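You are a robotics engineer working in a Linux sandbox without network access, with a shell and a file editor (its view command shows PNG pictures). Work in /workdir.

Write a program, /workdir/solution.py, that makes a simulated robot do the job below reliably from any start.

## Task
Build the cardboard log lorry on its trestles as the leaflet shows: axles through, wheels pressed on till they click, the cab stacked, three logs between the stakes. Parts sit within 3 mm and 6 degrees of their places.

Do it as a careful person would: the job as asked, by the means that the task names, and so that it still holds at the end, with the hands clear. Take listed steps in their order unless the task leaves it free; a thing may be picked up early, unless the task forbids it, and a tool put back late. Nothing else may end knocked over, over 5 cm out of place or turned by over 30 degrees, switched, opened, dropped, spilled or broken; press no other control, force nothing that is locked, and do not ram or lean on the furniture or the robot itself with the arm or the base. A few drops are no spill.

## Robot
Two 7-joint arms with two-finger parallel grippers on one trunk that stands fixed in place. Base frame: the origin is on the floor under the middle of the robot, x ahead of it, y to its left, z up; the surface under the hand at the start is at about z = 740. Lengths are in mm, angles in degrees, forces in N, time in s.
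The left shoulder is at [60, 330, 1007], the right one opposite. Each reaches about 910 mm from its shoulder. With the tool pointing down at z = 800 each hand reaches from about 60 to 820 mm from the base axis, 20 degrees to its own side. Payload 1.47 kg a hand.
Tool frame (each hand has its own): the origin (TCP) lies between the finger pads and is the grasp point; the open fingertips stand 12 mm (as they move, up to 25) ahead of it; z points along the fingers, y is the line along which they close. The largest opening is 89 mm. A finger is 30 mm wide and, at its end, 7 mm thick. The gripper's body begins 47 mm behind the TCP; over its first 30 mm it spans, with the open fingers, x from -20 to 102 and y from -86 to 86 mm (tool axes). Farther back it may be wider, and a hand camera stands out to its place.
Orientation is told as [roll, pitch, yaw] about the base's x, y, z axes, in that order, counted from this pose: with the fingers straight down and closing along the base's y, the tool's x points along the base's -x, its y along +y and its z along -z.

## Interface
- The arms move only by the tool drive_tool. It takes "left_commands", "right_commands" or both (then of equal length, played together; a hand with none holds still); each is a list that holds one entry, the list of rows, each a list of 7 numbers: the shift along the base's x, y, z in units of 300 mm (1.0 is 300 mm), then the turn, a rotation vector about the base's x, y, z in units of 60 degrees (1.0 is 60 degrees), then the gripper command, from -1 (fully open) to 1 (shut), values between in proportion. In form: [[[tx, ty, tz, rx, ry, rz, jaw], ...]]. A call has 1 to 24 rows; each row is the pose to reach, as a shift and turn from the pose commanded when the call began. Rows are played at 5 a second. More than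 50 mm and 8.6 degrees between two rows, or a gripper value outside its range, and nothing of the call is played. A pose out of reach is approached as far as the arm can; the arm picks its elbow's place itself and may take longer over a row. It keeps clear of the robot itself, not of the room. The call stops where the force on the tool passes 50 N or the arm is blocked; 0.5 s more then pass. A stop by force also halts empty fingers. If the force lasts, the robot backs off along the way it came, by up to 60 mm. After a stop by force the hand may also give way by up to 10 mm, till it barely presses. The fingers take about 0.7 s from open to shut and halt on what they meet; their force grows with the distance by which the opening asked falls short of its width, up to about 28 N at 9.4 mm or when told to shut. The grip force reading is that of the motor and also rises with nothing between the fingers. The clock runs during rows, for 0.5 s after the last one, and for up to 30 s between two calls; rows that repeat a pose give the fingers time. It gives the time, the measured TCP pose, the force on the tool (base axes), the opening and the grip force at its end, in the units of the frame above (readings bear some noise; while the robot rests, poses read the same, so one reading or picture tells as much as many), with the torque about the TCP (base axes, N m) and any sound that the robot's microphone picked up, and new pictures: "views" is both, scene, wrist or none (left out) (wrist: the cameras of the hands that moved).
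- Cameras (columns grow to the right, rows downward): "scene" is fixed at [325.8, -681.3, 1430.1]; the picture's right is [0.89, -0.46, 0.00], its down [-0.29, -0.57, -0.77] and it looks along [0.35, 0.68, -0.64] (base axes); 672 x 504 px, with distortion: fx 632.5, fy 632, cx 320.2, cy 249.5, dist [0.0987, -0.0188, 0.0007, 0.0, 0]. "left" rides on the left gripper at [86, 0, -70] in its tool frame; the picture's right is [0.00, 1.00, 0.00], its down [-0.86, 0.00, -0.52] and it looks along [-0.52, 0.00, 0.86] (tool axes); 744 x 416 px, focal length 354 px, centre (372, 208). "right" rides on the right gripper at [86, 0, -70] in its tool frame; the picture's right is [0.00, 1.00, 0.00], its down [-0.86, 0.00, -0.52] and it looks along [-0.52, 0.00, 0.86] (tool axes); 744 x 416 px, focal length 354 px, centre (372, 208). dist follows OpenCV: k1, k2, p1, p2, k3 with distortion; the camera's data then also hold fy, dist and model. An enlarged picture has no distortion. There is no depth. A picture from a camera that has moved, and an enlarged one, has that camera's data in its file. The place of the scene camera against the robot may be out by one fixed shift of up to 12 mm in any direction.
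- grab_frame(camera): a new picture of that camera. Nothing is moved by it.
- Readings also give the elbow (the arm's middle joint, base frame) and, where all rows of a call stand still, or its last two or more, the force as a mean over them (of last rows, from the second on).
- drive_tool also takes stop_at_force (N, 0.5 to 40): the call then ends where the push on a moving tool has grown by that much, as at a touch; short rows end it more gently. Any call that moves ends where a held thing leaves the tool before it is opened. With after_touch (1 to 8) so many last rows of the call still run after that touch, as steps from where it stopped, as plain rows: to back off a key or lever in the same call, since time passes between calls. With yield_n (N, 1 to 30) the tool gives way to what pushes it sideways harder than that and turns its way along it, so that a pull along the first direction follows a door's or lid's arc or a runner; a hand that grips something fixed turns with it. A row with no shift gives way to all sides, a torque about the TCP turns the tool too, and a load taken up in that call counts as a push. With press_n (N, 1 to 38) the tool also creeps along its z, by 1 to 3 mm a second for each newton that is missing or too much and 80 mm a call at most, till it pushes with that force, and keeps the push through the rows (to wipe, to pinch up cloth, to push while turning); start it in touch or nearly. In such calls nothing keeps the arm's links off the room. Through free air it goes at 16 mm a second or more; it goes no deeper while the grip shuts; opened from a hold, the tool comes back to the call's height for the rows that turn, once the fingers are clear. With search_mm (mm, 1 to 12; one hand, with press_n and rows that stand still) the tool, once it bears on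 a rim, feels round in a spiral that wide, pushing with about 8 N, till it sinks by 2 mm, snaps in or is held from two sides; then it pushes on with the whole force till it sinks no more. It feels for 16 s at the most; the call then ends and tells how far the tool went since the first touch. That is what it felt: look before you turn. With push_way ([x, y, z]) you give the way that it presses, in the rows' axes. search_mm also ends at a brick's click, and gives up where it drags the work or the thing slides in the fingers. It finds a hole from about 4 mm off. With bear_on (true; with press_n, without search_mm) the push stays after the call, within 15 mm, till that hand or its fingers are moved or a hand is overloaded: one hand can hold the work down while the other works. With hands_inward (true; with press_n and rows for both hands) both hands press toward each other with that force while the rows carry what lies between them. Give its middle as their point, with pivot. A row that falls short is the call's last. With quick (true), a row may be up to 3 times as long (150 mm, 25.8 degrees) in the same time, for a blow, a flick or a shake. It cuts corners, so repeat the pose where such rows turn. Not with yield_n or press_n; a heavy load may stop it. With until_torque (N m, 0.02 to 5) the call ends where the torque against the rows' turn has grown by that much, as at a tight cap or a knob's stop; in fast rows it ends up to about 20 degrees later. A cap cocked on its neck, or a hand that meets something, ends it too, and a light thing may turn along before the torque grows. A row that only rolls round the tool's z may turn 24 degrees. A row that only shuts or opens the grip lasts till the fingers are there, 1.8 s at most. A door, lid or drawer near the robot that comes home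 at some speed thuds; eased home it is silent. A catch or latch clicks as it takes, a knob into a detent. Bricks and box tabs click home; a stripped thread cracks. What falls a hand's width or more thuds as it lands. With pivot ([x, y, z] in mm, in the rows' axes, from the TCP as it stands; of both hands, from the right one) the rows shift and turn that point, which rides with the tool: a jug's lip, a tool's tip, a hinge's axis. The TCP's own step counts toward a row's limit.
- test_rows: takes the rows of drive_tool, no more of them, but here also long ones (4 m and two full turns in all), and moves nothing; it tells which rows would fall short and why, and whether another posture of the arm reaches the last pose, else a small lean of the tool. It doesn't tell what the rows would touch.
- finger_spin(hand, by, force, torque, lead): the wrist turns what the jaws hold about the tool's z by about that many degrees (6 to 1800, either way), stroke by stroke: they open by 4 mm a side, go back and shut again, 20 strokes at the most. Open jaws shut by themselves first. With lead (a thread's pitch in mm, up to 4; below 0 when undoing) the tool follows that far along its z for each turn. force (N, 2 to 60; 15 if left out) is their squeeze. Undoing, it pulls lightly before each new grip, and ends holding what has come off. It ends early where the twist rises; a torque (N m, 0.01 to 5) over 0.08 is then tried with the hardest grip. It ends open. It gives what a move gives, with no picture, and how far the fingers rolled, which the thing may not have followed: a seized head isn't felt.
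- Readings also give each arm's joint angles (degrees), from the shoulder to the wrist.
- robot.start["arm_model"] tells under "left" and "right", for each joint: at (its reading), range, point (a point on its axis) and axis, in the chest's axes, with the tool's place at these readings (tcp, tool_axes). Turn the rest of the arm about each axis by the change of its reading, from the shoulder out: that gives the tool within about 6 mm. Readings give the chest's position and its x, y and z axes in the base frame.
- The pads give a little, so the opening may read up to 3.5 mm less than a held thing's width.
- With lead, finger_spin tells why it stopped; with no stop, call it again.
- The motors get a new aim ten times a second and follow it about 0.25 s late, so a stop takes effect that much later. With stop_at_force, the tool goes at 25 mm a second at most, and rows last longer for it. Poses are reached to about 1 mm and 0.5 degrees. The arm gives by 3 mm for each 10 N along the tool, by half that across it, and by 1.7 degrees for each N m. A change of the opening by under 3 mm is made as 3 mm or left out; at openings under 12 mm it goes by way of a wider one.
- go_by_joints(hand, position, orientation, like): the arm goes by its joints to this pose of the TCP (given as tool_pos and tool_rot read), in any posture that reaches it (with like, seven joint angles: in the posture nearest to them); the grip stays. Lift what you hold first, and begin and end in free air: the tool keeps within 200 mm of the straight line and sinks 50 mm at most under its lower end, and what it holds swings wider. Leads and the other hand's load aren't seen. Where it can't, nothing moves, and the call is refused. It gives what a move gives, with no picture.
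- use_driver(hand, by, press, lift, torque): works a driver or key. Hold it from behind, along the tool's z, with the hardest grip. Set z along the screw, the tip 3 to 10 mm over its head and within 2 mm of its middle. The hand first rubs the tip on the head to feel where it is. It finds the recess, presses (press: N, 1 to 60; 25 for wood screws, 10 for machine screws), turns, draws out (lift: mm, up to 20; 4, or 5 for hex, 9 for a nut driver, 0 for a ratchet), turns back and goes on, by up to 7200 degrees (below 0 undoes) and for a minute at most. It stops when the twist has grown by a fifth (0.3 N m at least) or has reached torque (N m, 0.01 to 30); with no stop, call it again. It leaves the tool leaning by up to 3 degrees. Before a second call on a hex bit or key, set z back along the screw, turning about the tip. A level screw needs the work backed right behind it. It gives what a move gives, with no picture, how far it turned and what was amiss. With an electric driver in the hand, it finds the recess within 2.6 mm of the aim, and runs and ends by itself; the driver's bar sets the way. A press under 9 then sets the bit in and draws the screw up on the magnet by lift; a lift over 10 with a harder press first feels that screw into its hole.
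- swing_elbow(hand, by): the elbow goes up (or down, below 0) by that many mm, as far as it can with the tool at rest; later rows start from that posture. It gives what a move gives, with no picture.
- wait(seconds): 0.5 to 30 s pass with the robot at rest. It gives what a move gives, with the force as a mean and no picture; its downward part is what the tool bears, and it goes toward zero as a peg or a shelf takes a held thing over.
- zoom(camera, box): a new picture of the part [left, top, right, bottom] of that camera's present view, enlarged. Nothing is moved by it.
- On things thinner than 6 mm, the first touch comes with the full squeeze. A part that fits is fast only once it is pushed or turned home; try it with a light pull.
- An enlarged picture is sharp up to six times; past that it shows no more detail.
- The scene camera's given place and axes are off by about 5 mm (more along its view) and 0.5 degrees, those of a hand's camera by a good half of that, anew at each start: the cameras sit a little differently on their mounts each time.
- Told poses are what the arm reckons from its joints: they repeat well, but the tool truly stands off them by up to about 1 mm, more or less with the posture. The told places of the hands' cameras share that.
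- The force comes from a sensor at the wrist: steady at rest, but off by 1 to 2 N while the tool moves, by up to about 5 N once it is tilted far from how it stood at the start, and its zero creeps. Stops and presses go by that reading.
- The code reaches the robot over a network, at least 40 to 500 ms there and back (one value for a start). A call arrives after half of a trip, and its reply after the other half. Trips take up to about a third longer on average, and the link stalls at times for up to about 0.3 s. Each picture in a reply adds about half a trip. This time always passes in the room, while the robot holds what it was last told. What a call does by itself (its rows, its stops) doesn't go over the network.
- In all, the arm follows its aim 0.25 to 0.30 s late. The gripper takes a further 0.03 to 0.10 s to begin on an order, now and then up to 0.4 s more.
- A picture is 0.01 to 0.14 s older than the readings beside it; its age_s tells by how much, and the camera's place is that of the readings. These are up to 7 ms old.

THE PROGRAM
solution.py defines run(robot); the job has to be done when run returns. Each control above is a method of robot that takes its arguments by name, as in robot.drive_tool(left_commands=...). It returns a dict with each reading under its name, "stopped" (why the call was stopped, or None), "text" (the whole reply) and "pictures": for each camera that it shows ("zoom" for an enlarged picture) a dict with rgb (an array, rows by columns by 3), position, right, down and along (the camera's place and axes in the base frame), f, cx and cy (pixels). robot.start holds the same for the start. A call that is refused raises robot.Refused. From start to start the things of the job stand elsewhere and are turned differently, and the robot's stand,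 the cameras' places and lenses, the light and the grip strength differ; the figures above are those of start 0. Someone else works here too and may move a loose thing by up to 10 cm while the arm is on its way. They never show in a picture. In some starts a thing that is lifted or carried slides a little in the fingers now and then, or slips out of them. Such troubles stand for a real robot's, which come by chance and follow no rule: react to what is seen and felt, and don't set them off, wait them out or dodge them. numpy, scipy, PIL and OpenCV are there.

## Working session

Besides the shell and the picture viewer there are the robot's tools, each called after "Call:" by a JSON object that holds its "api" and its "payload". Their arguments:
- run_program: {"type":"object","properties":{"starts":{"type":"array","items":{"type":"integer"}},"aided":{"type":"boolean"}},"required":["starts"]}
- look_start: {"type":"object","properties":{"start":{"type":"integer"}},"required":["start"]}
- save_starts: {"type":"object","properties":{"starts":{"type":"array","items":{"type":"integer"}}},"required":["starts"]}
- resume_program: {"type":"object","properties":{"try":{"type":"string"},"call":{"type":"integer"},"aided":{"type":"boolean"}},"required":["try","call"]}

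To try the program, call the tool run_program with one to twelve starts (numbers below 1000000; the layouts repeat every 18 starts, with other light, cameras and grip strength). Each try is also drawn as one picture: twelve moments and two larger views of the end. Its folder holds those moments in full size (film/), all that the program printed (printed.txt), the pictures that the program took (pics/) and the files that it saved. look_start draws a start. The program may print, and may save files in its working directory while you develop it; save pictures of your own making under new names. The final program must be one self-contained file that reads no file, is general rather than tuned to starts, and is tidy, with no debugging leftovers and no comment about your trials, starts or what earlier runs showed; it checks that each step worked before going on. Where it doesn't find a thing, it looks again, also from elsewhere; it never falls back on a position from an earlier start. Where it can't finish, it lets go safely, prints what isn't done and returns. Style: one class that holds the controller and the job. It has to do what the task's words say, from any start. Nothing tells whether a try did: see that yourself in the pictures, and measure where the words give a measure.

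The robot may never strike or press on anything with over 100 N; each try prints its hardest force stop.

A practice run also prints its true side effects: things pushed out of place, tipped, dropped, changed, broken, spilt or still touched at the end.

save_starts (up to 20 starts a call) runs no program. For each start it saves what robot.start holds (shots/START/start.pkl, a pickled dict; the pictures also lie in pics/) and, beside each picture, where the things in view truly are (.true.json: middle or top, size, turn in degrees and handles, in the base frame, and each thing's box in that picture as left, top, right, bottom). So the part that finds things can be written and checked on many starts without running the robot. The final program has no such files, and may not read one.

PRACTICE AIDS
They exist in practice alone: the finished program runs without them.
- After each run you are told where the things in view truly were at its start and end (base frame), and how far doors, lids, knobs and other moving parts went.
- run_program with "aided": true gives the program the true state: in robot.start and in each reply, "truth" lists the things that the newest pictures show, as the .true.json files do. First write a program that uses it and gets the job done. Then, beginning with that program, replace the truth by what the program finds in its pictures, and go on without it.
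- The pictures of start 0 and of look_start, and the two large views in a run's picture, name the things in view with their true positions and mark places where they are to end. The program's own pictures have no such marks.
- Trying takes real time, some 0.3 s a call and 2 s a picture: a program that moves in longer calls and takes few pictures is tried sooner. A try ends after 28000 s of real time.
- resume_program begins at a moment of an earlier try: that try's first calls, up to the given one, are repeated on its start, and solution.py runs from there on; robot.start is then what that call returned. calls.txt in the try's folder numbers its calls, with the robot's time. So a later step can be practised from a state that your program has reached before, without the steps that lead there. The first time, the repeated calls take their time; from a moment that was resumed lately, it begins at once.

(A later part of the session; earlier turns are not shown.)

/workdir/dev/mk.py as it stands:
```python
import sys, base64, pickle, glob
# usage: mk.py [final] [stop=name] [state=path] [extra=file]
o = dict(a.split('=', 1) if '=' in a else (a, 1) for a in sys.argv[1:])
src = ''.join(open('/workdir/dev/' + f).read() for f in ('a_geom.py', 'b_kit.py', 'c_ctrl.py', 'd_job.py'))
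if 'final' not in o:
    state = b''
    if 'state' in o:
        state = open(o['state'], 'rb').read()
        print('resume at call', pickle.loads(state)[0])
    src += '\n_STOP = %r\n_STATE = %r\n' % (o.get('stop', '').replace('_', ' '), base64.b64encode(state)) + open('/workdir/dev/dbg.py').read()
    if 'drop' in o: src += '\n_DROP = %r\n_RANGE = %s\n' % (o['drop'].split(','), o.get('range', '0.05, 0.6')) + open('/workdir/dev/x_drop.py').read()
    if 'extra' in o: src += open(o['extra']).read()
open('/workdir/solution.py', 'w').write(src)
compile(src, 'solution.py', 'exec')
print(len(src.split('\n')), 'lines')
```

Call:
{"api": "run_program", "payload": {"starts": [32,19,35]}}

```text
start 32: the program ran to its end; ended at 288 s after 167 calls; force stops 0; side effects: none; picture: runs/023_start32/film.png
truly, at the start (base frame, mm): wheel axle middle [659.0, 247.0, 770.0], turned -92.0 degrees; wheel axle middle [734.0, 247.0, 770.0], turned -92.0 degrees; bonnet middle [776.0, -224.0, 759.0], turned 99.0 degrees; window block middle [535.0, -297.0, 758.0], turned -115.0 degrees; cab roof middle [569.0, -225.0, 760.0], turned -90.0 degrees; stake middle [587.0, -80.0, 773.0], turned -90.0 degrees; stake middle [587.0, -124.0, 773.0], turned -90.0 degrees; stake middle [543.0, -80.0, 773.0], turned -90.0 degrees; stake middle [543.0, -124.0, 773.0], turned -90.0 degrees; log middle [567.0, 345.0, 761.0], turned -90.0 degrees; log middle [567.0, 280.0, 761.0], turned -90.0 degrees; log middle [567.0, 215.0, 761.0], turned -90.0 degrees; wheel middle [659.0, -114.0, 770.0], turned 124.0 degrees; wheel middle [734.0, -114.0, 770.0], turned 124.0 degrees; lorry chassis middle [664.0, 45.0, 803.0], turned -90.0 degrees
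truly, at the end (base frame, mm): wheel axle middle [726.0, 44.0, 771.0], turned 0.0 degrees; wheel axle middle [602.0, 45.0, 771.0], turned 180.0 degrees; bonnet middle [776.0, -224.0, 759.0], turned 99.0 degrees; window block middle [535.0, -297.0, 758.0], turned -115.0 degrees; cab roof middle [569.0, -225.0, 760.0], turned -90.0 degrees; stake middle [587.0, -80.0, 773.0], turned -90.0 degrees; stake middle [587.0, -124.0, 773.0], turned -90.0 degrees; stake middle [543.0, -80.0, 773.0], turned -90.0 degrees; stake middle [543.0, -124.0, 773.0], turned -90.0 degrees; log middle [567.0, 345.0, 761.0], turned -90.0 degrees; log middle [567.0, 280.0, 761.0], turned -90.0 degrees; log middle [567.0, 215.0, 761.0], turned -90.0 degrees; wheel middle [602.0, 5.0, 771.0], turned 180.0 degrees; wheel middle [726.0, 4.0, 771.0], turned -1.0 degrees; lorry chassis middle [664.0, 45.0, 803.0], turned -90.0 degrees; lorry board middle [639.0, 45.0, 763.0], turned -90.0 degrees
Stopped: stop
Not done: bonnet, window, roof, stake 1, stake 2, stake 3, stake 4, log 1, log 2, log 3

start 19: the program ran to its end; ended at 284 s after 177 calls; force stops 0; side effects: none; picture: runs/023_start19/film.png
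truly, at the start (base frame, mm): wheel axle middle [509.0, 147.0, 770.0], turned -94.0 degrees; wheel axle middle [584.0, 147.0, 770.0], turned -94.0 degrees; bonnet middle [625.0, -147.0, 759.0], turned 154.0 degrees; window block middle [575.0, -321.0, 758.0], turned 89.0 degrees; cab roof middle [419.0, -325.0, 760.0], turned -90.0 degrees; stake middle [437.0, -180.0, 773.0], turned -90.0 degrees; stake middle [437.0, -224.0, 773.0], turned -90.0 degrees; stake middle [393.0, -180.0, 773.0], turned -90.0 degrees; stake middle [393.0, -224.0, 773.0], turned -90.0 degrees; log middle [417.0, 245.0, 761.0], turned -90.0 degrees; log middle [417.0, 180.0, 761.0], turned -90.0 degrees; log middle [417.0, 115.0, 761.0], turned -90.0 degrees; wheel middle [509.0, -214.0, 770.0], turned 164.0 degrees; wheel middle [584.0, -214.0, 770.0], turned 164.0 degrees; lorry chassis middle [514.0, -55.0, 803.0], turned -90.0 degrees; lorry board middle [489.0, -55.0, 763.0], turned -90.0 degrees
truly, at the end (base frame, mm): wheel axle middle [577.0, -56.0, 771.0], turned -180.0 degrees; wheel axle middle [453.0, -56.0, 771.0], turned 0.0 degrees; bonnet middle [512.0, -365.0, 759.0], turned 90.0 degrees; window block middle [575.0, -321.0, 758.0], turned 89.0 degrees; cab roof middle [419.0, -325.0, 760.0], turned -90.0 degrees; stake middle [437.0, -180.0, 773.0], turned -90.0 degrees; stake middle [437.0, -224.0, 773.0], turned -90.0 degrees; stake middle [393.0, -180.0, 773.0], turned -90.0 degrees; stake middle [393.0, -224.0, 773.0], turned -90.0 degrees; log middle [417.0, 245.0, 761.0], turned -90.0 degrees; log middle [417.0, 115.0, 761.0], turned -90.0 degrees; wheel middle [453.0, -95.0, 771.0], turned 0.0 degrees; wheel middle [577.0, -95.0, 771.0], turned 0.0 degrees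; lorry chassis middle [515.0, -55.0, 803.0], turned -90.0 degrees; lorry board middle [489.0, -55.0, 763.0], turned -90.0 degrees
Stopped: stop
Not done: bonnet, window, roof, stake 1, stake 2, stake 3, stake 4, log 1, log 2, log 3

start 35: the program ran to its end; ended at 317 s after 176 calls; force stops 0; side effects: none; picture: runs/023_start35/film.png
truly, at the start (base frame, mm): wheel axle middle [609.0, 147.0, 770.0], turned -90.0 degrees; wheel axle middle [684.0, 147.0, 770.0], turned -90.0 degrees; bonnet middle [650.0, -276.0, 759.0], turned -5.0 degrees; window block middle [452.0, -365.0, 758.0], turned -179.0 degrees; cab roof middle [519.0, -325.0, 760.0], turned -90.0 degrees; stake middle [537.0, -180.0, 773.0], turned -90.0 degrees; stake middle [537.0, -224.0, 773.0], turned -90.0 degrees; stake middle [493.0, -180.0, 773.0], turned -90.0 degrees; stake middle [493.0, -224.0, 773.0], turned -90.0 degrees; log middle [517.0, 245.0, 761.0], turned -90.0 degrees; log middle [517.0, 180.0, 761.0], turned -90.0 degrees; log middle [517.0, 115.0, 761.0], turned -90.0 degrees; wheel middle [609.0, -214.0, 770.0], turned 61.0 degrees; wheel middle [684.0, -214.0, 770.0], turned 61.0 degrees; lorry chassis middle [614.0, -55.0, 803.0], turned -90.0 degrees; lorry board middle [589.0, -55.0, 763.0], turned -90.0 degrees
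truly, at the end (base frame, mm): wheel axle middle [676.0, -56.0, 771.0], turned -1.0 degrees; wheel axle middle [552.0, -54.0, 771.0], turned 179.0 degrees; bonnet middle [661.0, -306.0, 759.0], turned 0.0 degrees; window block middle [452.0, -365.0, 758.0], turned -179.0 degrees; cab roof middle [519.0, -325.0, 760.0], turned -90.0 degrees; stake middle [537.0, -180.0, 773.0], turned -90.0 degrees; stake middle [537.0, -224.0, 773.0], turned -90.0 degrees; stake middle [493.0, -180.0, 773.0], turned -90.0 degrees; stake middle [493.0, -224.0, 773.0], turned -90.0 degrees; log middle [517.0, 245.0, 761.0], turned -90.0 degrees; log middle [517.0, 180.0, 761.0], turned -90.0 degrees; log middle [517.0, 115.0, 761.0], turned -90.0 degrees; wheel middle [551.0, -94.0, 771.0], turned -1.0 degrees; wheel middle [675.0, -96.0, 771.0], turned -1.0 degrees; lorry chassis middle [614.0, -55.0, 803.0], turned -91.0 degrees; lorry board middle [589.0, -55.0, 763.0], turned -90.0 degrees
Stopped: stop
Not done: bonnet, window, roof, stake 1, stake 2, stake 3, stake 4, log 1, log 2, log 3
```

```bash
cd /workdir/dev && ls && wc -l a_geom.py b_kit.py c_ctrl.py d_job.py dbg.py mk.py x_drop.py && ls ../runs | tail -8 && W=300 ./ev.sh 023 | head -60
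```

```text
a_geom.py
b_ctrl.py
b_kit.py
c_ctrl.py
d_job.py
data.py
dbg.py
e1.py
e10.py
e11.py
e12.py
e13.py
e14.py
e15.py
e16.py
e2.py
e3.py
e4.py
e5.py
e6.py
e7.py
e8.py
e9.py
ed.py
ev.sh
lg.sh
lib0.py
m.jpg
meas.py
mk.py
mont.py
old_a_geom.py
old_b_ctrl.py
old_c_ctrl.py
old_d_job.py
pl.sh
rg.sh
sc.py
t_col.py
t_find.py
t_grid.py
t_held.py
t_jaw.py
t_l.py
t_loc.py
t_mid.py
t_plan.py
t_wheel.py
vis0.py
x1.py
x2.py
x20.py
x3.py
x4.py
x_drop.py
  659 a_geom.py
   96 b_kit.py
  397 c_ctrl.py
  456 d_job.py
  148 dbg.py
   15 mk.py
   68 x_drop.py
 1839 total
022_start26
022_start27
022_start30
022_start32
022_start35
023_start19
023_start32
023_start35
== 023_start19

20 # front axle: 20 set_aside bonnet[ 130.8 -103. -0.4] | 27 put_back right | 

== 023_start32

== 023_start35

20 # front axle: 20 set_aside bonnet[ 62. -209.1 -0.3] | 27 put_back right | 
```

```bash
cd /workdir/dev && cat a_geom.py b_kit.py
```

```text
"""Build the cardboard log lorry on its trestles.

All places are in the frame of the cutting mat: origin in the middle of its top, x along its short
side (away from the robot), z up. Every hand picture is located on the mat's printed grid, and parts
are located by fitting their outlines to the pictures. Poses are 4 x 4 matrices; mm, degrees, N.
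"""
from contextlib import suppress
from types import SimpleNamespace

import cv2
import numpy as np
from scipy.ndimage import gaussian_filter1d
from scipy.optimize import least_squares
from scipy.spatial.transform import Rotation

X, Y, Z = np.eye(3)
DOWN = np.diag([-1.0, 1.0, -1.0, 1.0])
HALF_TURN = np.diag([-1.0, -1.0, 1.0, 1.0])
SIDE = {"left": 1, "right": -1}
OTHER = {"left": "right", "right": "left"}

SHOULDERS = {"left": np.array([60.0, 330.0, 1007.0]), "right": np.array([60.0, -330.0, 1007.0])}
WRIST = (247.0, 76.0)          # the wrist's centre: behind the TCP, and beside the tool's axis
GIVE = 0.3                     # the least by which an arm gives way, mm per N
WIDE_OPEN = 89.0
TOUCH, FIRM = 4.0, 8.0         # forces at which careful moves stop
HARDEST_PRESS = 38.0
HOVER = 12.0                   # how far before the lorry a part is sighted in
# Where a part that meets a rim is tried next: distance from the first aim, and direction.
PECKS = [(0, 0)] + [(1.2, turn) for turn in (0, 180, 90, 270)] + [(2.1, turn) for turn in (45, 225, 135, 315, 0, 180, 90, 270)]

TABLE_TOP, MAT_THICKNESS, MAT_HALF, GRID = 740.0, 8.0, np.array([150.0, 350.0]), 20.0

# The chassis' origin lies at mat level under its middle, with x toward the lorry's rear.
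DECK_TOP, DECK_HALF = 44.8, (100.0, 30.0)
BORE_X, BORE_Z = (-62.0, 62.0), 23.75
DOWEL_X, DOWEL_Y, DOWEL_TOP = -52.0, 14.0, 95.8
SOCKETS, SOCKET_DEPTH = [(4.0, 23.8), (72.0, 23.8), (4.0, -23.8), (72.0, -23.8)], 12.0
LOG_X = 38.0
# Wheels and axles have their origin in the wheel's middle and their outer face toward +y.
TYRE, WHEEL_HALF, HUB, HUB_FACE, WHEEL_Y = 21.9, 8.7, 11.0, 9.05, 39.6
SHOULDER, AXLE_TIP, AXLE_SAG = 70.2, 87.0, 0.95          # its own wheel tips an axle in the bore by that angle
# Cab blocks have their origin on the underside between the holes: front, rear, half width, height.
BLOCKS = {"bonnet": (-46.0, 22.0, 28.0, 22.4), "window": (-20.0, 20.0, 26.0, 20.2), "roof": (-22.0, 22.0, 28.0, 9.0)}
# Stakes and logs have their origin in the middle and lie along y: radius, half length.
RODS = {"stake": (3.0, 25.0), "log": (10.0, 55.0)}
KIT = {"bonnet": 1, "roof": 1, "window": 1, "log": 3, "axle": 2, "wheel": 2, "stake": 4}
# By how much the fingers are told to close under a part's width.
SQUEEZE = {"bonnet": 5.0, "window": 5.0, "roof": 5.0, "log": 3.5, "stake": 10.0, "wheel": 15.0, "axle": 15.0}

# The kit's colours in a picture that is balanced on the mat.
TEAL, SHADE, BLUE, RED, WOOD, BROWN, WHITE, BLACK, YELLOW = range(9)
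PALETTE = np.array([(60, 135, 140), (28, 60, 66), (54, 91, 110), (190, 65, 60), (180, 168, 116), (135, 112, 76),
                    (216, 240, 226), (38, 43, 46), (130, 130, 40)], np.float32)
MAIN_COLOUR = {"chassis": WOOD, "bonnet": RED, "window": WOOD, "roof": WHITE, "log": BROWN, "stake": WOOD,
               "wheel": BLACK, "axle": BLACK}
# What an outline looks like: a change of colour, the rim of a dark hole, a thin light line.
EDGE, HOLE, LINE = range(3)


# ---------------------------------------------------------------------------------------------- poses

def pose(place=(0, 0, 0), turn=(0, 0, 0)):
    """The pose with that origin and rotation vector."""
    out = np.eye(4)
    out[:3, :3] = cv2.Rodrigues(np.radians(np.array(turn, float)))[0]
    out[:3, 3] = place
    return out


def inv(frame):
    return np.linalg.inv(frame)


def apply(frame, points):
    return np.asarray(points, float) @ frame[:3, :3].T + frame[:3, 3]


def turn_of(frame):
    return Rotation.from_matrix(frame[:3, :3]).as_rotvec(degrees=True)


def heading(vector):
    return np.degrees(np.arctan2(vector[1], vector[0]))


def norm(vectors):
    return np.linalg.norm(vectors, axis=-1)


def unit(vectors):
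    return vectors / np.maximum(norm(vectors), 1e-9)[..., None]


def angle(a, b):
    return np.degrees(np.arccos(np.clip(unit(a) @ unit(b), -1, 1)))


def swing(a, b):
    """The shortest rotation vector that takes direction a to direction b."""
    return unit(np.cross(a, b)) * angle(a, b)


def moved(frame, shift=(0, 0, 0), turn=(0, 0, 0)):
    """The frame, shifted and turned about its own origin; both are given in the outer axes."""
    out = pose(turn=turn) @ frame
    out[:3, 3] = frame[:3, 3] + shift
    return out


def tool_at(place, yaw=0.0, lean=(0, 0, 0)):
    """The tool pointing down at that place, yawed and then leant by a rotation vector."""
    return pose(place, lean) @ pose(turn=yaw * Z) @ DOWN


def yaw_and_lean(tool):
    lean = swing(-Z, tool[:3, 2])
    return heading((pose(turn=-lean) @ tool @ DOWN)[:3, 0]), lean


def fingertip(opening):
    """How far the fingertips stand ahead of the TCP; the linkage carries them forward as they shut."""
    return np.sqrt(55.0 ** 2 - ((opening - 18.0) / 2) ** 2) - 29.8


def lattice(*axes):
    return np.stack(np.meshgrid(*axes, indexing="ij"), axis=-1).reshape(-1, len(axes))


# ---------------------------------------------------------------------------------------------- solids
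# A box is (pose, low corner, high corner).

def box(frame, low, high):
    return frame, np.minimum(low, high).astype(float), np.maximum(low, high).astype(float)


def part_boxes(kind, frame):
    if kind == "chassis":
        return ([box(frame, (-DECK_HALF[0], -DECK_HALF[1], 32), (*DECK_HALF, DECK_TOP))]
                + [box(frame, (x - 9, -DECK_HALF[1], 14), (x + 9, DECK_HALF[1], 32)) for x in BORE_X]
                + [box(frame, (s * 18, -35, 0), (s * 33, 35, 38)) for s in (-1, 1)]
                + [box(frame, (DOWEL_X - 3, s * DOWEL_Y - 3, DECK_TOP), (DOWEL_X + 3, s * DOWEL_Y + 3, DOWEL_TOP))
                   for s in (-1, 1)])
    if kind in BLOCKS:
        front, rear, half, height = BLOCKS[kind]
        return [box(frame, (front, -half, 0), (rear, half, height))]
    if kind in RODS:
        radius, half = RODS[kind]
        return [box(frame, (-radius, -half, -radius), (radius, half, radius))]
    wheel = box(frame, (-TYRE, -WHEEL_HALF, -TYRE), (TYRE, WHEEL_HALF, TYRE))
    return [wheel, box(frame, (-4, -AXLE_TIP, -4), (4, 0, 4))] if kind == "axle" else [wheel]


def finger_boxes(tool, opening, margin=0.0):
    tip, gap = fingertip(opening), opening / 2
    return [box(tool, (-half - margin, s * (gap + inner), z0), (half + margin, s * (gap + outer + margin), z1 + margin))
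            for s in (-1, 1)
            for inner, outer, z0, z1, half in ((0, 7.5, tip - 12, tip, 15), (0, 13, tip - 40, tip - 12, 15),
                                               (2, 30, tip - 70, tip - 40, 17))]


def hand_boxes(tool, opening, margin=0.0):
    """The fingers, the gripper's body, its camera, the box on its far side, and the wrist."""
    return finger_boxes(tool, opening, margin) + [
        box(tool, (-22, -86, -77), (22, 86, -47)), box(tool, (22, -50, -95), (102, 50, -47)),
        box(tool, (-72, -30, -145), (0, 30, -95)), box(tool, (-46, -60, -300), (46, 60, -77))]


def skin(boxes):
    """Points all over the boxes, closer together on small ones."""
    clouds = []
    for frame, low, high in boxes:
        spacing = np.clip(np.sort(high - low)[1] / 3.5, 4, 25)
        points = lattice(*(np.linspace(a, b, int(np.ceil((b - a) / spacing)) + 1) for a, b in zip(low, high)))
        clouds.append(apply(frame, points[((points == low) | (points == high)).any(axis=1)]))
    return np.vstack(clouds)


def distances(points, boxes):
    """Each point's distance from the nearest box; below zero inside one."""
    out = np.full(points.shape[:-1], np.inf)
    for frame, low, high in boxes:
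        beyond = abs((points - frame[:3, 3]) @ frame[:3, :3] - (low + high) / 2) - (high - low) / 2
        out = np.minimum(out, norm(np.maximum(beyond, 0)) + np.minimum(beyond.max(axis=-1), 0))
    return out


def gaps(points, boxes):
    """For each box, its distance from the nearest point; far ones are only estimated."""
    middle, out = points.mean(axis=0), []
    radius = norm(points - middle).max()
    for solid in boxes:
        rough = distances(middle, [solid]) - radius
        out.append(rough if rough > 50 else distances(points, [solid]).min())
    return np.array(out)


def hidden(points, eye, boxes):
    """Which points have one of the boxes between them and the eye."""
    if not boxes:
        return np.zeros(len(points), bool)
    frames, low, high = (np.array(column) for column in zip(*boxes))
    start = (eye - frames[:, None, :3, 3]) @ frames[:, :3, :3]
    way = (points - eye) @ frames[:, :3, :3]
    way[abs(way) < 1e-9] = 1e-9
    a, b = (low[:, None] - start) / way, (high[:, None] - start) / way
    enter, leave = np.minimum(a, b).max(axis=2), np.maximum(a, b).min(axis=2)
    return ((enter < leave) & (leave > 0) & (enter < 0.99)).any(axis=0)


def middle_of(kind):
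    _, low, high = part_boxes(kind, np.eye(4))[0]
    return (low + high) / 2


# The mat, the table, and the room behind the mat in which the leaflet leans.
SURROUNDINGS = [box(np.eye(4), (*-MAT_HALF, -50), (*MAT_HALF, 0)),
                box(np.eye(4), (-900, -900, -90), (900, 900, -MAT_THICKNESS)),
                box(pose((MAT_HALF[0] + 55, 0, 0), 20 * Y), (0, -500, 0), (300, 500, 320))]


# ---------------------------------------------------------------------------------------------- outlines
# An outline is an array of rows: point (3), tangent (3), outward direction (3), look, colour inside.

def trace(points, tangents, outward, look, colour):
    return np.column_stack([*np.broadcast_arrays(points, tangents, outward), np.tile([look, colour], (len(points), 1))])


def line(start, end, outward, colour, count):
    start, end = np.array(start, float), np.array(end, float)
    return trace(np.linspace(start, end, count), unit(end - start), outward, EDGE, colour)


def ring(centre, axis, radius, colour, count, look=EDGE):
    steps = np.linspace(0, 2 * np.pi, count, endpoint=False)[:, None]
    across = np.cross(axis, X)
    radial, tangents = np.cos(steps) * X + np.sin(steps) * across, np.cos(steps) * across - np.sin(steps) * X
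    return trace(centre + radius * radial, tangents, -radial if look == HOLE else radial, look, colour)


def flanks(start, end, radius, eye, colour, count):
    """The two sides of a cylinder as the eye sees them."""
    axis = unit(end - start)
    to_eye = eye - start - axis * ((eye - start) @ axis)
    share = min(radius / max(norm(to_eye), 1e-9), 0.99)
    sides = [share * unit(to_eye) + s * np.sqrt(1 - share ** 2) * np.cross(axis, unit(to_eye)) for s in (-1, 1)]
    return np.vstack([line(start + radius * side, end + radius * side, side, colour, count) for side in sides])


def rod_end(centre, axis, radius, eye, colour, count, chamfer=(0.0, 0.0)):
    """The outer contour of a cylinder's end; the axis points out of it."""
    to_eye = unit(eye - centre)
    if -axis @ to_eye * np.hypot(*chamfer) > chamfer[1]:
        rows = ring(centre - chamfer[1] * axis, axis, radius, colour, count)
    else:
        rows = ring(centre, axis, radius - chamfer[0], colour, count)
    away = rows[:, 6:9] @ unit(to_eye - axis * (axis @ to_eye)) * np.sign(axis @ to_eye)
    rows[:, 6:9] += axis
    return rows[away < (-0.6 if chamfer[0] else -0.2)]


def rim(x0, x1, half, z, colour, spacing):
    """A level rectangle without its rounded corners."""
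    nx, ny = int((x1 - x0) / spacing), int(2 * half / spacing)
    return np.vstack([line((x0 + 4, s * half, z), (x1 - 4, s * half, z), s * Y, colour, nx) for s in (-1, 1)]
                     + [line((x, 4 - half, z), (x, half - 4, z), s * X, colour, ny) for x, s in ((x0, -1), (x1, 1))])


def grid_outline():
    reach = MAT_HALF - 12
    rows = []
    for across, along in ((0, 1), (1, 0)):
        steps = np.arange(-MAT_HALF[along], MAT_HALF[along], 4.0) + 2
        for at in np.arange(GRID - MAT_HALF[across], reach[across], GRID):
            points = at * np.eye(3)[across] + steps[abs(steps) < reach[along], None] * np.eye(3)[along]
            clear = abs(points[:, along] % GRID - GRID / 2) > 1
            rows.append(trace(points[clear], np.eye(3)[along], np.eye(3)[across], LINE, TEAL))
    return np.vstack(rows)


GRID_OUTLINE = grid_outline()


def chassis_outline(eye):
    rows = [rim(-DECK_HALF[0], DECK_HALF[0], DECK_HALF[1], DECK_TOP, WOOD, 3.0)]
    rows += [ring(np.array([x, y, DECK_TOP]), Z, 3.1, WOOD, 16, HOLE) for x, y in SOCKETS]
    feet = [np.array([DOWEL_X, s * DOWEL_Y, DECK_TOP]) for s in (-1, 1)]
    return np.vstack(rows + [flanks(foot + 20 * Z, foot + 47 * Z, 3.0, eye, WOOD, 10) for foot in feet])


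def block_outline(kind, eye):
    front, rear, half, height = BLOCKS[kind]
    rows = []
    for z, out in ((height, Z), (0.0, -Z)):
        edges = rim(front, rear, half, z, MAIN_COLOUR[kind], 2.5)
        if (eye[2] - z) * out[2] > 0:
            rows += [edges] + [ring(np.array([0, s * DOWEL_Y, z]), Z, 3.3, MAIN_COLOUR[kind], 20, HOLE) for s in (-1, 1)]
        elif kind != "roof":
            edges = edges[(unit(eye - edges[:, :3]) * edges[:, 6:9]).sum(axis=1) > 0.2][::2]
            edges[:, 6:9], edges[:, 10] = out, BLUE if kind == "window" else RED
            rows.append(edges)
    return np.vstack(rows + [np.zeros((0, 11))])


def wheel_outline(kind, eye):
    rows = [flanks(-7 * Y, 7 * Y, TYRE - 0.4, eye, BLACK, 4)]
    rows += [rod_end(s * WHEEL_HALF * Y, s * Y, TYRE, eye, BLACK, 48) for s in (-1, 1)]
    face = np.sign(eye[1]) * HUB_FACE * Y
    if unit(eye - face)[1] * np.sign(eye[1]) > 0.1:
        rows.append(ring(face, Y, HUB, YELLOW, 36))
        if kind == "wheel":
            rows.append(ring(face, Y, 2.65, YELLOW, 12, HOLE))
    if kind == "axle":
        shaft = np.vstack([flanks(-(WHEEL_HALF + 8) * Y, (2 - SHOULDER) * Y, 4.0, eye, WOOD, 24),
                           flanks(-(SHOULDER + 3) * Y, (2.5 - AXLE_TIP) * Y, 2.5, eye, WOOD, 10),
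                           rod_end(-AXLE_TIP * Y, -Y, 2.5, eye, WOOD, 24, (1.1, 1.7))])
        rows.append(shaft[~hidden(shaft[:, :3], eye, part_boxes("wheel", np.eye(4)))])
    return np.vstack(rows)


def outline(kind, eye):
    """The edges of a part that an eye (given in the part's frame) can see."""
    if kind == "mat":
        return GRID_OUTLINE
    if kind == "chassis":
        return chassis_outline(eye)
    if kind in BLOCKS:
        return block_outline(kind, eye)
    if kind not in RODS:
        return wheel_outline(kind, eye)
    (radius, half), colour = RODS[kind], MAIN_COLOUR[kind]
    chamfer = (1.1, 1.7) if kind == "stake" else (0.0, 0.0)
    return np.vstack([flanks((3 - half) * Y, (half - 3) * Y, radius, eye, colour, 22)]
                     + [rod_end(s * half * Y, s * Y, radius, eye, colour, 24, chamfer) for s in (-1, 1)])


# ---------------------------------------------------------------------------------------------- pictures
< truncated lines 338-464 >
...(abs(misses) < 2).sum())
    return part, matched / total, matched


def fit_held(views, kind, expected, tool, others, squash):
    """Fit a part that may have slid or turned between the fingers' pads. Returns what `fit` does."""
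    best = (-np.inf, None)
    for x, z, turn in sorted(lattice((0, -8, 8), (0, -8, 8), (0, -16, 16)), key=norm):
        guess = tool @ pose((x, 0, z + 18), turn * Y) @ pose(-18 * Z) @ inv(tool) @ expected
        found, share, count = fit(views, kind, guess, (4, 0.15, 4, 0.4, 8, 0.4), tool, others, squash, (4, 3, 2, 1.2, 0.7, 0.5, 0.4))
        score = count * (1.7 - 0.7 / max(share, 0.01)) - 0.6 * norm((found - expected)[:3, 3])
        if score > best[0]:
            best = (score, (found, share, count))
        if share > 0.85 and count > 50:
            break
    return best[1]


def likeness(views, kind, part, shifts, slack, others=()):
    """For each shift of the part, the share of its outline with its colour inside and another outside.

    Also returns the number of outline points in sight.
    """
    hits, total = np.zeros(len(shifts)), 0
    for view in views:
        points, _, normals, depth, rows = visible_outline(view, kind, part, others)
        if len(points) > 2:
            pixels = project(view, points[::2] + shifts[:, None])[0]
            probe = (normals * (slack * view.f / depth)[:, None])[::2]
            inside, wanted = sample(view.colours, pixels - probe, cv2.INTER_NEAREST), rows[::2, 10]
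            own = (inside == wanted) | (np.isin(inside, (WOOD, BROWN)) & np.isin(wanted, (WOOD, BROWN)))
            contrast = abs(sample(view.rgb, pixels - probe) - sample(view.rgb, pixels + probe)).sum(axis=2)
            hits += (own * np.minimum(contrast / 60, 1)).sum(axis=1)
            total += len(probe)
    return hits / max(total, 20), 2 * total


def resting_poses(kind):
    """The ways in which a part can rest on level ground, the likelier first, each with its distinct yaws."""
    half, full = np.arange(0, 180, 6), np.arange(0, 360, 6)
    if kind == "chassis":
        return [(np.eye(4), full)]
    if kind == "axle":
        return [(pose(TYRE * Z), full), (pose(23 * Z, 13.7 * X), full), (pose(WHEEL_HALF * Z, -90 * X), [0])]
    if kind == "wheel":
        return [(pose(TYRE * Z), half), (pose(WHEEL_HALF * Z, 90 * X), [0])]
    if kind in RODS:
        radius, length = RODS[kind]
        rests = [(pose(1.15 * radius * Z), np.arange(0, 180, 4)), (pose(length * Z, 90 * X), [0])]
        return rests if kind == "log" else rests[::-1]
    _, low, high = part_boxes(kind, np.eye(4))[0]
    if kind == "roof":
        return [(pose(8 * Z), half), (np.eye(4), half)]
    turns = [0 * X, 90 * X, 90 * Y, -90 * Y]
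    return [(pose(abs(apply(pose(turn=turn), high - low)[2]) / 2 * Z, turn) @ pose(-middle_of(kind)),
             full if kind == "bonnet" or turn.any() else half) for turn in turns]


def likely_places(views, kind, height, step):
    """Places on and round the mat where most views show the part's colours at that height."""
    xs, ys = (np.arange(-half, half, step) for half in MAT_HALF + (-20 if kind == "chassis" else 70))
    places = lattice(xs, ys, [height])
    own = {WOOD: [WOOD, BROWN], BLACK: [BLACK, YELLOW]}.get(MAIN_COLOUR[kind], [MAIN_COLOUR[kind]])
    votes = sights = blue = teal = 0
    for view in views:
        seen = in_picture(view, places)
        seen[seen] = ~hidden(places[seen], view.pose[:3, 3], view.blockers)
        shown = np.full(len(places), -1)
        shown[seen] = view.colours[tuple(project(view, places[seen])[0].round().astype(int).T[::-1])]
        votes = votes + np.isin(shown, own + [BLUE, RED] * (kind == "window"))
        sights, blue, teal = sights + seen, blue + (shown == BLUE), teal + (shown == TEAL)

    def around(values, width):
        return cv2.blur(values.reshape(len(xs), len(ys)).astype(np.float32), (int(width / step) | 1,) * 2).ravel()

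    _, low, high = part_boxes(kind, np.eye(4))[0]
    likely = around((votes >= 0.6 * sights) & (sights >= 2), 0.6 * (high - low)[:2].min()) > 0.75
    if kind == "window":
        likely &= around(around(blue > 0, 10) > 0.8, 70) > 1e-4
    elif MAIN_COLOUR[kind] in (WOOD, BROWN):
        likely &= around(teal > 0, 120) > 0.02
    return places[likely]


def candidates(views, kind, rest, yaws, others):
    """The poses, best first, in which a part resting that way may stand in the views."""
    slack = 1.5 if kind == "stake" else 3.0
    middle = apply(rest, middle_of(kind))
    places = likely_places(views, kind, middle[2], 1.2 * slack)
    places = places[distances(places, others) > 0]
    tiles = np.unique(places[:, :2] // 36, axis=0, return_inverse=True)[1].ravel()
    found = []
    for tile in range(tiles.max(initial=-1) + 1):
        group = places[tiles == tile]
        centre = group.mean(axis=0)
        near = [view for view in views if in_picture(view, centre)]
        best = (0.0, None)
        for yaw in yaws:
            part = pose(centre, yaw * Z) @ pose(-middle) @ rest
            scores = likeness(near, kind, part, group - centre, slack)[0]
            if scores.max() > best[0]:
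                best = (scores.max(), moved(part, group[scores.argmax()] - centre))
        if best[0] > 0.25:
            found.append(best)
    return [part for _, part in sorted(found, key=lambda entry: -entry[0])]


def find(views, kind, count, others, rests):
    """Up to that many parts of a kind, outside the boxes of the other things."""
    found = []
    for rest, yaws in rests:
        fits = []
        for guess in candidates(views, kind, rest, yaws, others)[:2 * count + 2]:
            part = fit(views, kind, guess, (8, 8, 6, 8, 8, 8), others=others, reaches=(6, 4, 3, 2, 1.2, 0.8))[0]
            score, points = likeness(views, kind, part, np.zeros((1, 3)), 1.5, others)
            fits.append((score[0] * (points > 60), part))
        for score, part in sorted(fits, key=lambda entry: -entry[0]):
            taken = list(others) + [solid for known in found for solid in part_boxes(kind, known)]
            if score > 0.55 and distances(apply(part, [middle_of(kind)]), taken)[0] > 1:
                found.append(part)
            if len(found) == count:
                return found
    return found


def jaw_middle(views, mount, opening):
    """Where on the tool's y axis a camera with that mount sees the middle between the fingers."""
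    across = np.arange(-70, 70.01, 0.1)
    points = lattice([15], across, fingertip(opening) - np.arange(4, 10)).reshape(len(across), -1, 3)
    pixels = project(SimpleNamespace(pose=mount, f=views[0].f, centre=views[0].centre), points)[0]
    light = np.median([sample(view.rgb[..., 1], pixels).mean(axis=1) for view in views], axis=0)
    slope = gaussian_filter1d(np.minimum(light, 100), 3, order=1)
    mirrored = np.convolve(slope, slope)[len(across) - 61:len(across) + 60]
    return (mirrored.argmin() - 60) * 0.05


def plan_view(view, image, half, cell):
    """An image laid onto the mat's plane (rows along x), with the cells in sight."""
    xs, ys = (np.arange(-h, h + cell / 2, cell) for h in half)
    points = lattice(xs, ys, [0.0]).reshape(len(xs), len(ys), 3)
    return sample(image, project(view, points)[0]), in_picture(view, points)


def grid_shift(view):
    """By how much (less than half a square) the grid seems shifted from where the view expects it."""
    light = np.log(view.rgb.sum(axis=2) + 10)
    mat = cv2.erode(is_mat(view.rgb).astype(np.uint8), np.ones((7, 7), np.uint8))
    ridges, seen = plan_view(view, (light - cv2.GaussianBlur(light, (0, 0), 2)) * mat, MAT_HALF, 0.5)
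    period = int(GRID / 0.5)
    shift = np.zeros(3)
    for axis in (0, 1):
        folded = (ridges * seen).sum(axis=1 - axis)[:-1].reshape(-1, period).sum(axis=0)
        shift[axis] = (gaussian_filter1d(folded, 2.5, mode="wrap").argmax() * 0.5 + GRID / 2) % GRID - GRID / 2
    return shift


def mat_place(views, reach, yaws):
    """The mat's pose within that reach of the origin, from where the views show its colour and where not."""
    cell = 2.0
    evidence = 0
    for view in views:
        mat, seen = plan_view(view, is_mat(view.rgb).astype(np.float32), MAT_HALF + reach + 30, cell)
        bright = plan_view(view, view.rgb[..., 0], MAT_HALF + reach + 30, cell)[0] > 70
        evidence = evidence + seen * np.where(mat > 0.5, 1.0, -0.6 * bright)
    middle = (np.array(evidence.shape) - 1) / 2
    size = tuple(int(v) + 1 for v in 2 * MAT_HALF[::-1] / cell)
    best = (-np.inf, np.eye(4))
    for yaw in yaws:
        turned = cv2.warpAffine(evidence, cv2.getRotationMatrix2D(tuple(middle[::-1]), -yaw, 1), evidence.shape[::-1])
        score = cv2.boxFilter(turned, -1, size, normalize=False, borderType=cv2.BORDER_CONSTANT)
        place = (np.array(np.unravel_index(score.argmax(), score.shape)) - middle) * cell
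        if score.max() > best[0]:
            best = (score.max(), pose(turn=yaw * Z) @ pose((*place, 0)))
    return best[1], best[0] * cell ** 2 / (4 * MAT_HALF.prod())


def locate(view, doubt):
    """Correct the view's pose on the grid. With much doubt (mm), work outward from the nearest lines."""
    points = GRID_OUTLINE[in_picture(view, GRID_OUTLINE[:, :3]), :3]
    if len(points) < 200:
        return False
    guess = view.pose
    for stage, share in enumerate((0.12, 0.3, 0.6, 1.0) if doubt > 2 else (1.0,)):
        view.range = np.quantile(norm(points - guess[:3, 3]), share) + 1
        if stage == 0 and doubt > 2:
            view.pose = pose(-grid_shift(view)) @ view.pose
        near = pose(points[norm(points - guess[:3, 3]) < view.range].mean(axis=0))
        found, _, count = fit([view], "mat", np.eye(4), doubt * np.array([1, 1, 0.8, 0.1, 0.1, 0.25]), near,
                              reaches=(4, 2.5, 1.2, 0.6, 0.6))
        view.pose = inv(found) @ view.pose
    view.range = np.inf
    if doubt > 6:
        view.pose = pose(-GRID * np.round(mat_place([view], 24, [0])[0][:3, 3] / GRID)) @ view.pose
    if count < 150:
        view.pose = guess
    return count >= 150


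# ---------------------------------------------------------------------------------------------- the kit

def leaflet_steps():
    """The parts' seats in the leaflet's order, in the chassis' frame.

    A part comes in from the side `way`, meets the lorry `mouth` mm before its seat, is past all rims `lead` mm
    farther on, and is let go the first of `shorts` before its seat that leaves the fingers room.
    """
    def seat(name, kind, place, way, mouth, shorts, turn=(0, 0, 0)):
        return SimpleNamespace(name=name, kind=kind, pose=pose(place, turn), way=way, mouth=mouth, shorts=shorts,
                               lead=5 + (AXLE_TIP - SHOULDER) * (kind == "axle"), part=None, done=False)

    ends = list(zip(("front", "rear"), BORE_X))
    seats = [seat(end + " axle", "axle", (x, WHEEL_Y, BORE_Z), Y, AXLE_TIP + DECK_HALF[1] - WHEEL_Y, (10, 14, 20))
             for end, x in ends]
    seats += [seat(end + " wheel", "wheel", (x, -WHEEL_Y, BORE_Z), -Y, AXLE_TIP - SHOULDER, (6, 8), 180 * Z)
              for end, x in ends]
    seats[2].axle, seats[3].axle = seats[:2]
    top = DECK_TOP
    for kind, (_, _, _, height) in BLOCKS.items():
        seats.append(seat(kind, kind, (DOWEL_X, 0, top), Z, DOWEL_TOP - top, (0.5, 2, 4)))
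        top += height
    seats += [seat(f"stake {k + 1}", "stake", (x, y, DECK_TOP - SOCKET_DEPTH + RODS["stake"][1]), Z, SOCKET_DEPTH,
                   (1.5, 3), 90 * X) for k, (x, y) in enumerate(SOCKETS)]
    stake_tops = DECK_TOP - SOCKET_DEPTH + 2 * RODS["stake"][1]
    for k, (y, rise) in enumerate(((-10.3, 10.0), (10.3, 10.0), (0.0, 27.1))):
        seats.append(seat(f"log {k + 1}", "log", (LOG_X, y, DECK_TOP + rise), Z, stake_tops + 10 - DECK_TOP - rise,
                          (0.5, 2, 4, 6, 9, 13), 90 * Z))
    return seats


def holder_boxes(kind, frame):
    """The chocks, cradle or stand that keeps a part as it is laid out."""
    ground = pose(frame[:3, 3] * [1, 1, 0], heading(level(kind, frame)[:3, 0]) * Z)
    upright = abs(frame[2, 1]) > 0.1
    if kind == "stake" and upright:
        return [box(ground, (-13, -13, 0), (13, 13, 12.5))]
    if kind == "log" and not upright:
        return [box(ground, (-16, s * 30, 0), (16, s * 44, 14)) for s in (-1, 1)]
    if kind == "roof" and frame[2, 3] > 4:
        return [box(ground, (-20, -26, 0), (20, 26, 8))]
    if kind in ("wheel", "axle") and not upright:
        return [box(ground, (-23, -13, 0), (23, 13, 6))] + [box(ground, (-11, -59, 0), (11, -48, 27))] * (kind == "axle")
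    return []


def level(kind, frame):
    """A round part's pose, rolled about its axis till its x is level."""
    if kind in BLOCKS:
        return frame
    axis = frame[:3, 1]
    side = unit(np.cross(axis, Z if abs(axis[2]) < 0.95 else Y))
    out = frame.copy()
    out[:3, :3] = np.column_stack([side, axis, np.cross(side, axis)])
    return out


def symmetries(kind):
    """The turns that leave a part looking the same."""
    flips = [np.eye(4)] + [HALF_TURN] * (kind not in ("bonnet", "axle", "wheel"))
    return [flip @ pose(turn=roll * Y) for flip in flips for roll in ([0] if kind in BLOCKS else range(0, 360, 10))]


def grasps(kind):
    """The ways to hold a part: the tool's pose in the part's frame, the width held, and a cost."""
    def hold(point, yaw, lean, width, across=0.0, cost=0.0):
        """The fingers' end edge passes through the point, `across` from its middle toward the camera."""
        return tool_at(point, yaw, -lean * X) @ pose((-across, 0, -fingertip(width))), width, cost

    if kind in BLOCKS:
        front, rear, half, height = BLOCKS[kind]
        point = ((front + rear) / 2, 0, max(height - 11, 2.5))
        return [hold(point, yaw, 0, rear - front if yaw % 180 else 2 * half, across, abs(across) / 4)
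                for yaw in (0, 90, 180, 270) for across in (0, -8, 8)]
    if kind == "log":
        return [hold(-4 * Z, 90, 0, 20)]
    if kind == "stake":
        return ([hold(11 * Y, 90, 90, 6)] + [hold(12 * Y, yaw, lean, 6, 0, 2) for yaw in (90, 270) for lean in (70, 50)]
                + [hold((0, 17, -1.8), yaw, lean, 6, across, 12) for yaw, across in ((90, -15), (270, 15)) for lean in (30, 45)])
    return [hold((0, y, z), 90, lean, 2 * TYRE, 15, cost) for y, z, lean, cost in ((-9, 7.5, 45, 0), (-7.5, 8, 60, 6), (-5, 6, 45, 9))]


def pusher(hub):
    """The shut tool with its fingers' rounded edge on the outer face of a wheel at that pose."""
    return hub @ tool_at((HUB_FACE - 1) * Y, 90, -35 * X) @ pose((-15, 0, -fingertip(0)))


def offset(kind, part, goal):
    """How far (mm, degrees) a part is from the goal."""
    if kind in BLOCKS:
        turn = min(norm(turn_of(inv(goal) @ part @ same)) for same in symmetries(kind))
    else:
        turn = min(angle(part[:3, :3] @ same[:3, 1], goal[:3, 1]) for same in symmetries(kind))
    return norm(part[:3, 3] - goal[:3, 3]), turn
```

```bash
cd /workdir/dev && sed -n 336,468p a_geom.py
```

```text
# ---------------------------------------------------------------------------------------------- pictures
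# A view holds a picture (rgb, colours), its camera's pose, focal length (f) and centre, the distance up to
# which it is used (range), and the boxes of the hands (blockers).

def project(view, points):
    """Pixels and depths of points."""
    local = (np.asarray(points, float) - view.pose[:3, 3]) @ view.pose[:3, :3]
    return local[..., :2] / np.maximum(local[..., 2:], 1.0) * view.f + view.centre, local[..., 2]


def sample(image, pixels, method=cv2.INTER_LINEAR):
    pixels = pixels.astype(np.float32)
    return cv2.remap(image, pixels[..., 0], pixels[..., 1], method, borderMode=cv2.BORDER_REPLICATE)


def in_picture(view, points, margin=3):
    pixels, depth = project(view, points)
    size = np.array(view.rgb.shape[1::-1])
    inside = (pixels > margin).all(axis=-1) & (pixels < size - 1 - margin).all(axis=-1)
    return inside & (depth > 20) & (norm(points - view.pose[:3, 3]) < view.range)


def is_mat(rgb):
    r, g, b = np.moveaxis(rgb, -1, 0)
    return (g > 1.2 * r) & (b > 1.2 * r) & (b < 1.3 * g) & (g > 35)


def colours_of(rgb):
    """The palette entry that is nearest to each pixel."""
    def features(values):
        r, g, b = np.moveaxis(np.log(values + 15), -1, 0)
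        return np.stack([(g - r) / 0.05, (b - g) / 0.05, np.maximum(r, g) / 0.3], axis=-1)

    mat = is_mat(rgb)
    gain = PALETTE[TEAL] / np.median(rgb[mat], axis=0) if mat.sum() > 2000 else 1.0
    pixels = features(cv2.GaussianBlur(rgb, (0, 0), 0.6) * gain)
    return np.argmin([norm(pixels - entry) for entry in features(PALETTE)], axis=0).astype(np.uint8)


def visible_outline(view, kind, part, others=()):
    """The outline's points in sight: places, pixels, outward normals in the picture, depths, rows."""
    eye = view.pose[:3, 3]
    rows = outline(kind, apply(inv(part), eye))
    points = apply(part, rows[:, :3])
    keep = in_picture(view, points)
    keep[keep] = ~hidden(points[keep], eye, view.blockers + list(others))
    rows, points = rows[keep], points[keep]
    pixels, depth = project(view, points)
    tangents, outward = (project(view, points + 0.1 * rows[:, k:k + 3] @ part[:3, :3].T)[0] - pixels for k in (3, 6))
    normals = unit(tangents)[:, ::-1] * [1, -1]
    normals *= np.where((normals * outward).sum(axis=1) < 0, -1, 1)[:, None]
    return points, pixels, normals, depth, rows


def edge_offsets(view, pixels, normals, reach, looks):
    """For each outline pixel, how far along its normal the matching edge lies (NaN without one)."""
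    span = np.ceil(reach.max()) + 5
    steps = np.arange(-span, span + 0.1, 0.5)
    across = pixels[:, None] + normals[:, None] * steps[:, None]
    along = normals[:, None, ::-1] * [1, -1]
    profile = sum(sample(view.rgb, across + k * along) for k in (-1.5, 0, 1.5)) / 3
    mat = is_mat(profile)
    if looks[0] == LINE:
        light = np.log(profile.sum(axis=2) + 10)
        strength = -gaussian_filter1d(light, 2.6, axis=1, order=2, mode="nearest", truncate=6) * 2500
        fitting = np.roll(mat, 8, axis=1) & np.roll(mat, -8, axis=1)
    else:
        slope = -2 * gaussian_filter1d(profile, 2, axis=1, order=1, mode="nearest")
        strength = norm(slope)
        fitting = (looks[:, None] == EDGE) | (slope.sum(axis=2) > 0.3 * strength)
        fitting &= ~(np.roll(mat, 4, axis=1) & np.roll(mat, -4, axis=1)
                     & (np.roll(profile[..., 2] / (profile[..., 1] + 1), 4, axis=1) < 1.2))
    peak = (strength >= np.roll(strength, 1, axis=1)) & (strength > np.roll(strength, -1, axis=1))
    peak &= fitting & (strength > 3) & (abs(steps) <= reach[:, None])
    best = (peak * np.sqrt(abs(strength)) * np.exp(-(steps / reach[:, None]) ** 2)).argmax(axis=1).clip(1, len(steps) - 2)
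    index = np.arange(len(best))
    a, b, c = (strength[index, best + k] for k in (-1, 0, 1))
    return np.where(peak[index, best], steps[best] + 0.25 * (a - c) / np.minimum(a - 2 * b + c, -1e-6), np.nan)


def fit(views, kind, guess, spread, axes=None, others=(), squash=None, reaches=(2.5, 1.5, 0.8, 0.5, 0.5)):
    """Fit a part's outline to the views; `others` are boxes that may hide it.

    The pose may leave the guess by about `spread`: three shifts along `axes` and three turns about them.
    A gripped part may be narrower along the y of those axes, by about the share `squash`.
    Returns the pose, the share of the outline in sight that lies on edges, and the number of such points.
    """
    axes = pose(guess[:3, 3]) if axes is None else axes
    to_axes = np.eye(7)
    to_axes[:6, :6] = np.kron(np.eye(2), axes[:3, :3].T)
    to_axes[:3, 3:6] = axes[:3, :3].T @ np.radians(np.cross(np.eye(3), axes[:3, 3] - guess[:3, 3])).T
    stiffness = to_axes.T @ np.diag(1 / np.square([*spread, 1e-6 if squash is None else 0.05])) @ to_axes
    jaw = axes[:3, 1]
    change, part, matched, total = np.zeros(7), guess, 0, 1
    for reach in reaches:
        shape = part
        if squash is not None:
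            middle = apply(part, middle_of(kind))
            narrow = np.eye(4)
            narrow[:3] -= (squash + change[6]) * np.outer(jaw, [*jaw, -jaw @ middle])
            shape = narrow @ part
        slopes, errors, blurs = [], [], []
        total = 0
        for view in views:
            points, pixels, normals, depth, rows = visible_outline(view, kind, shape, others)
            if len(points) == 0:
                continue
            total += len(points)
            scale = view.f / depth
            offsets = edge_offsets(view, pixels, normals, np.maximum(reach * scale, 1.8), rows[:, 9])
            pull = np.column_stack([normals, -(normals * (pixels - view.centre)).sum(axis=1) / view.f]) @ view.pose[:3, :3].T
            squeeze = np.zeros(len(points)) if squash is None else (pull @ jaw) * ((middle - points) @ jaw)
            found = np.isfinite(offsets)
            slopes.append(np.column_stack([pull, np.radians(np.cross(points - part[:3, 3], pull)), squeeze])[found])
            errors.append((offsets / scale)[found])
            blurs.append(np.hypot(0.2 * reach, 0.35 / scale)[found])
        if total == 0:
            return guess, 0.0, 0
        slopes, errors, blurs = np.vstack(slopes), np.concatenate(errors), np.concatenate(blurs)
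        step = np.zeros(7)
        for softness in (4, 2, 1, 1, 1, 1):
            misses = (errors - slopes @ step) / blurs
            weights = 0.25 / blurs ** 2 / (1 + (misses / softness) ** 2) ** 1.5
            step = np.linalg.solve((slopes.T * weights) @ slopes + stiffness,
                                   slopes.T @ (weights * errors) - stiffness @ change)
        change += step
        part = moved(part, step[:3], step[3:6])
        matched = int((abs(misses) < 2).sum())
    return part, matched / total, matched


def fit_held(views, kind, expected, tool, others, squash):
```

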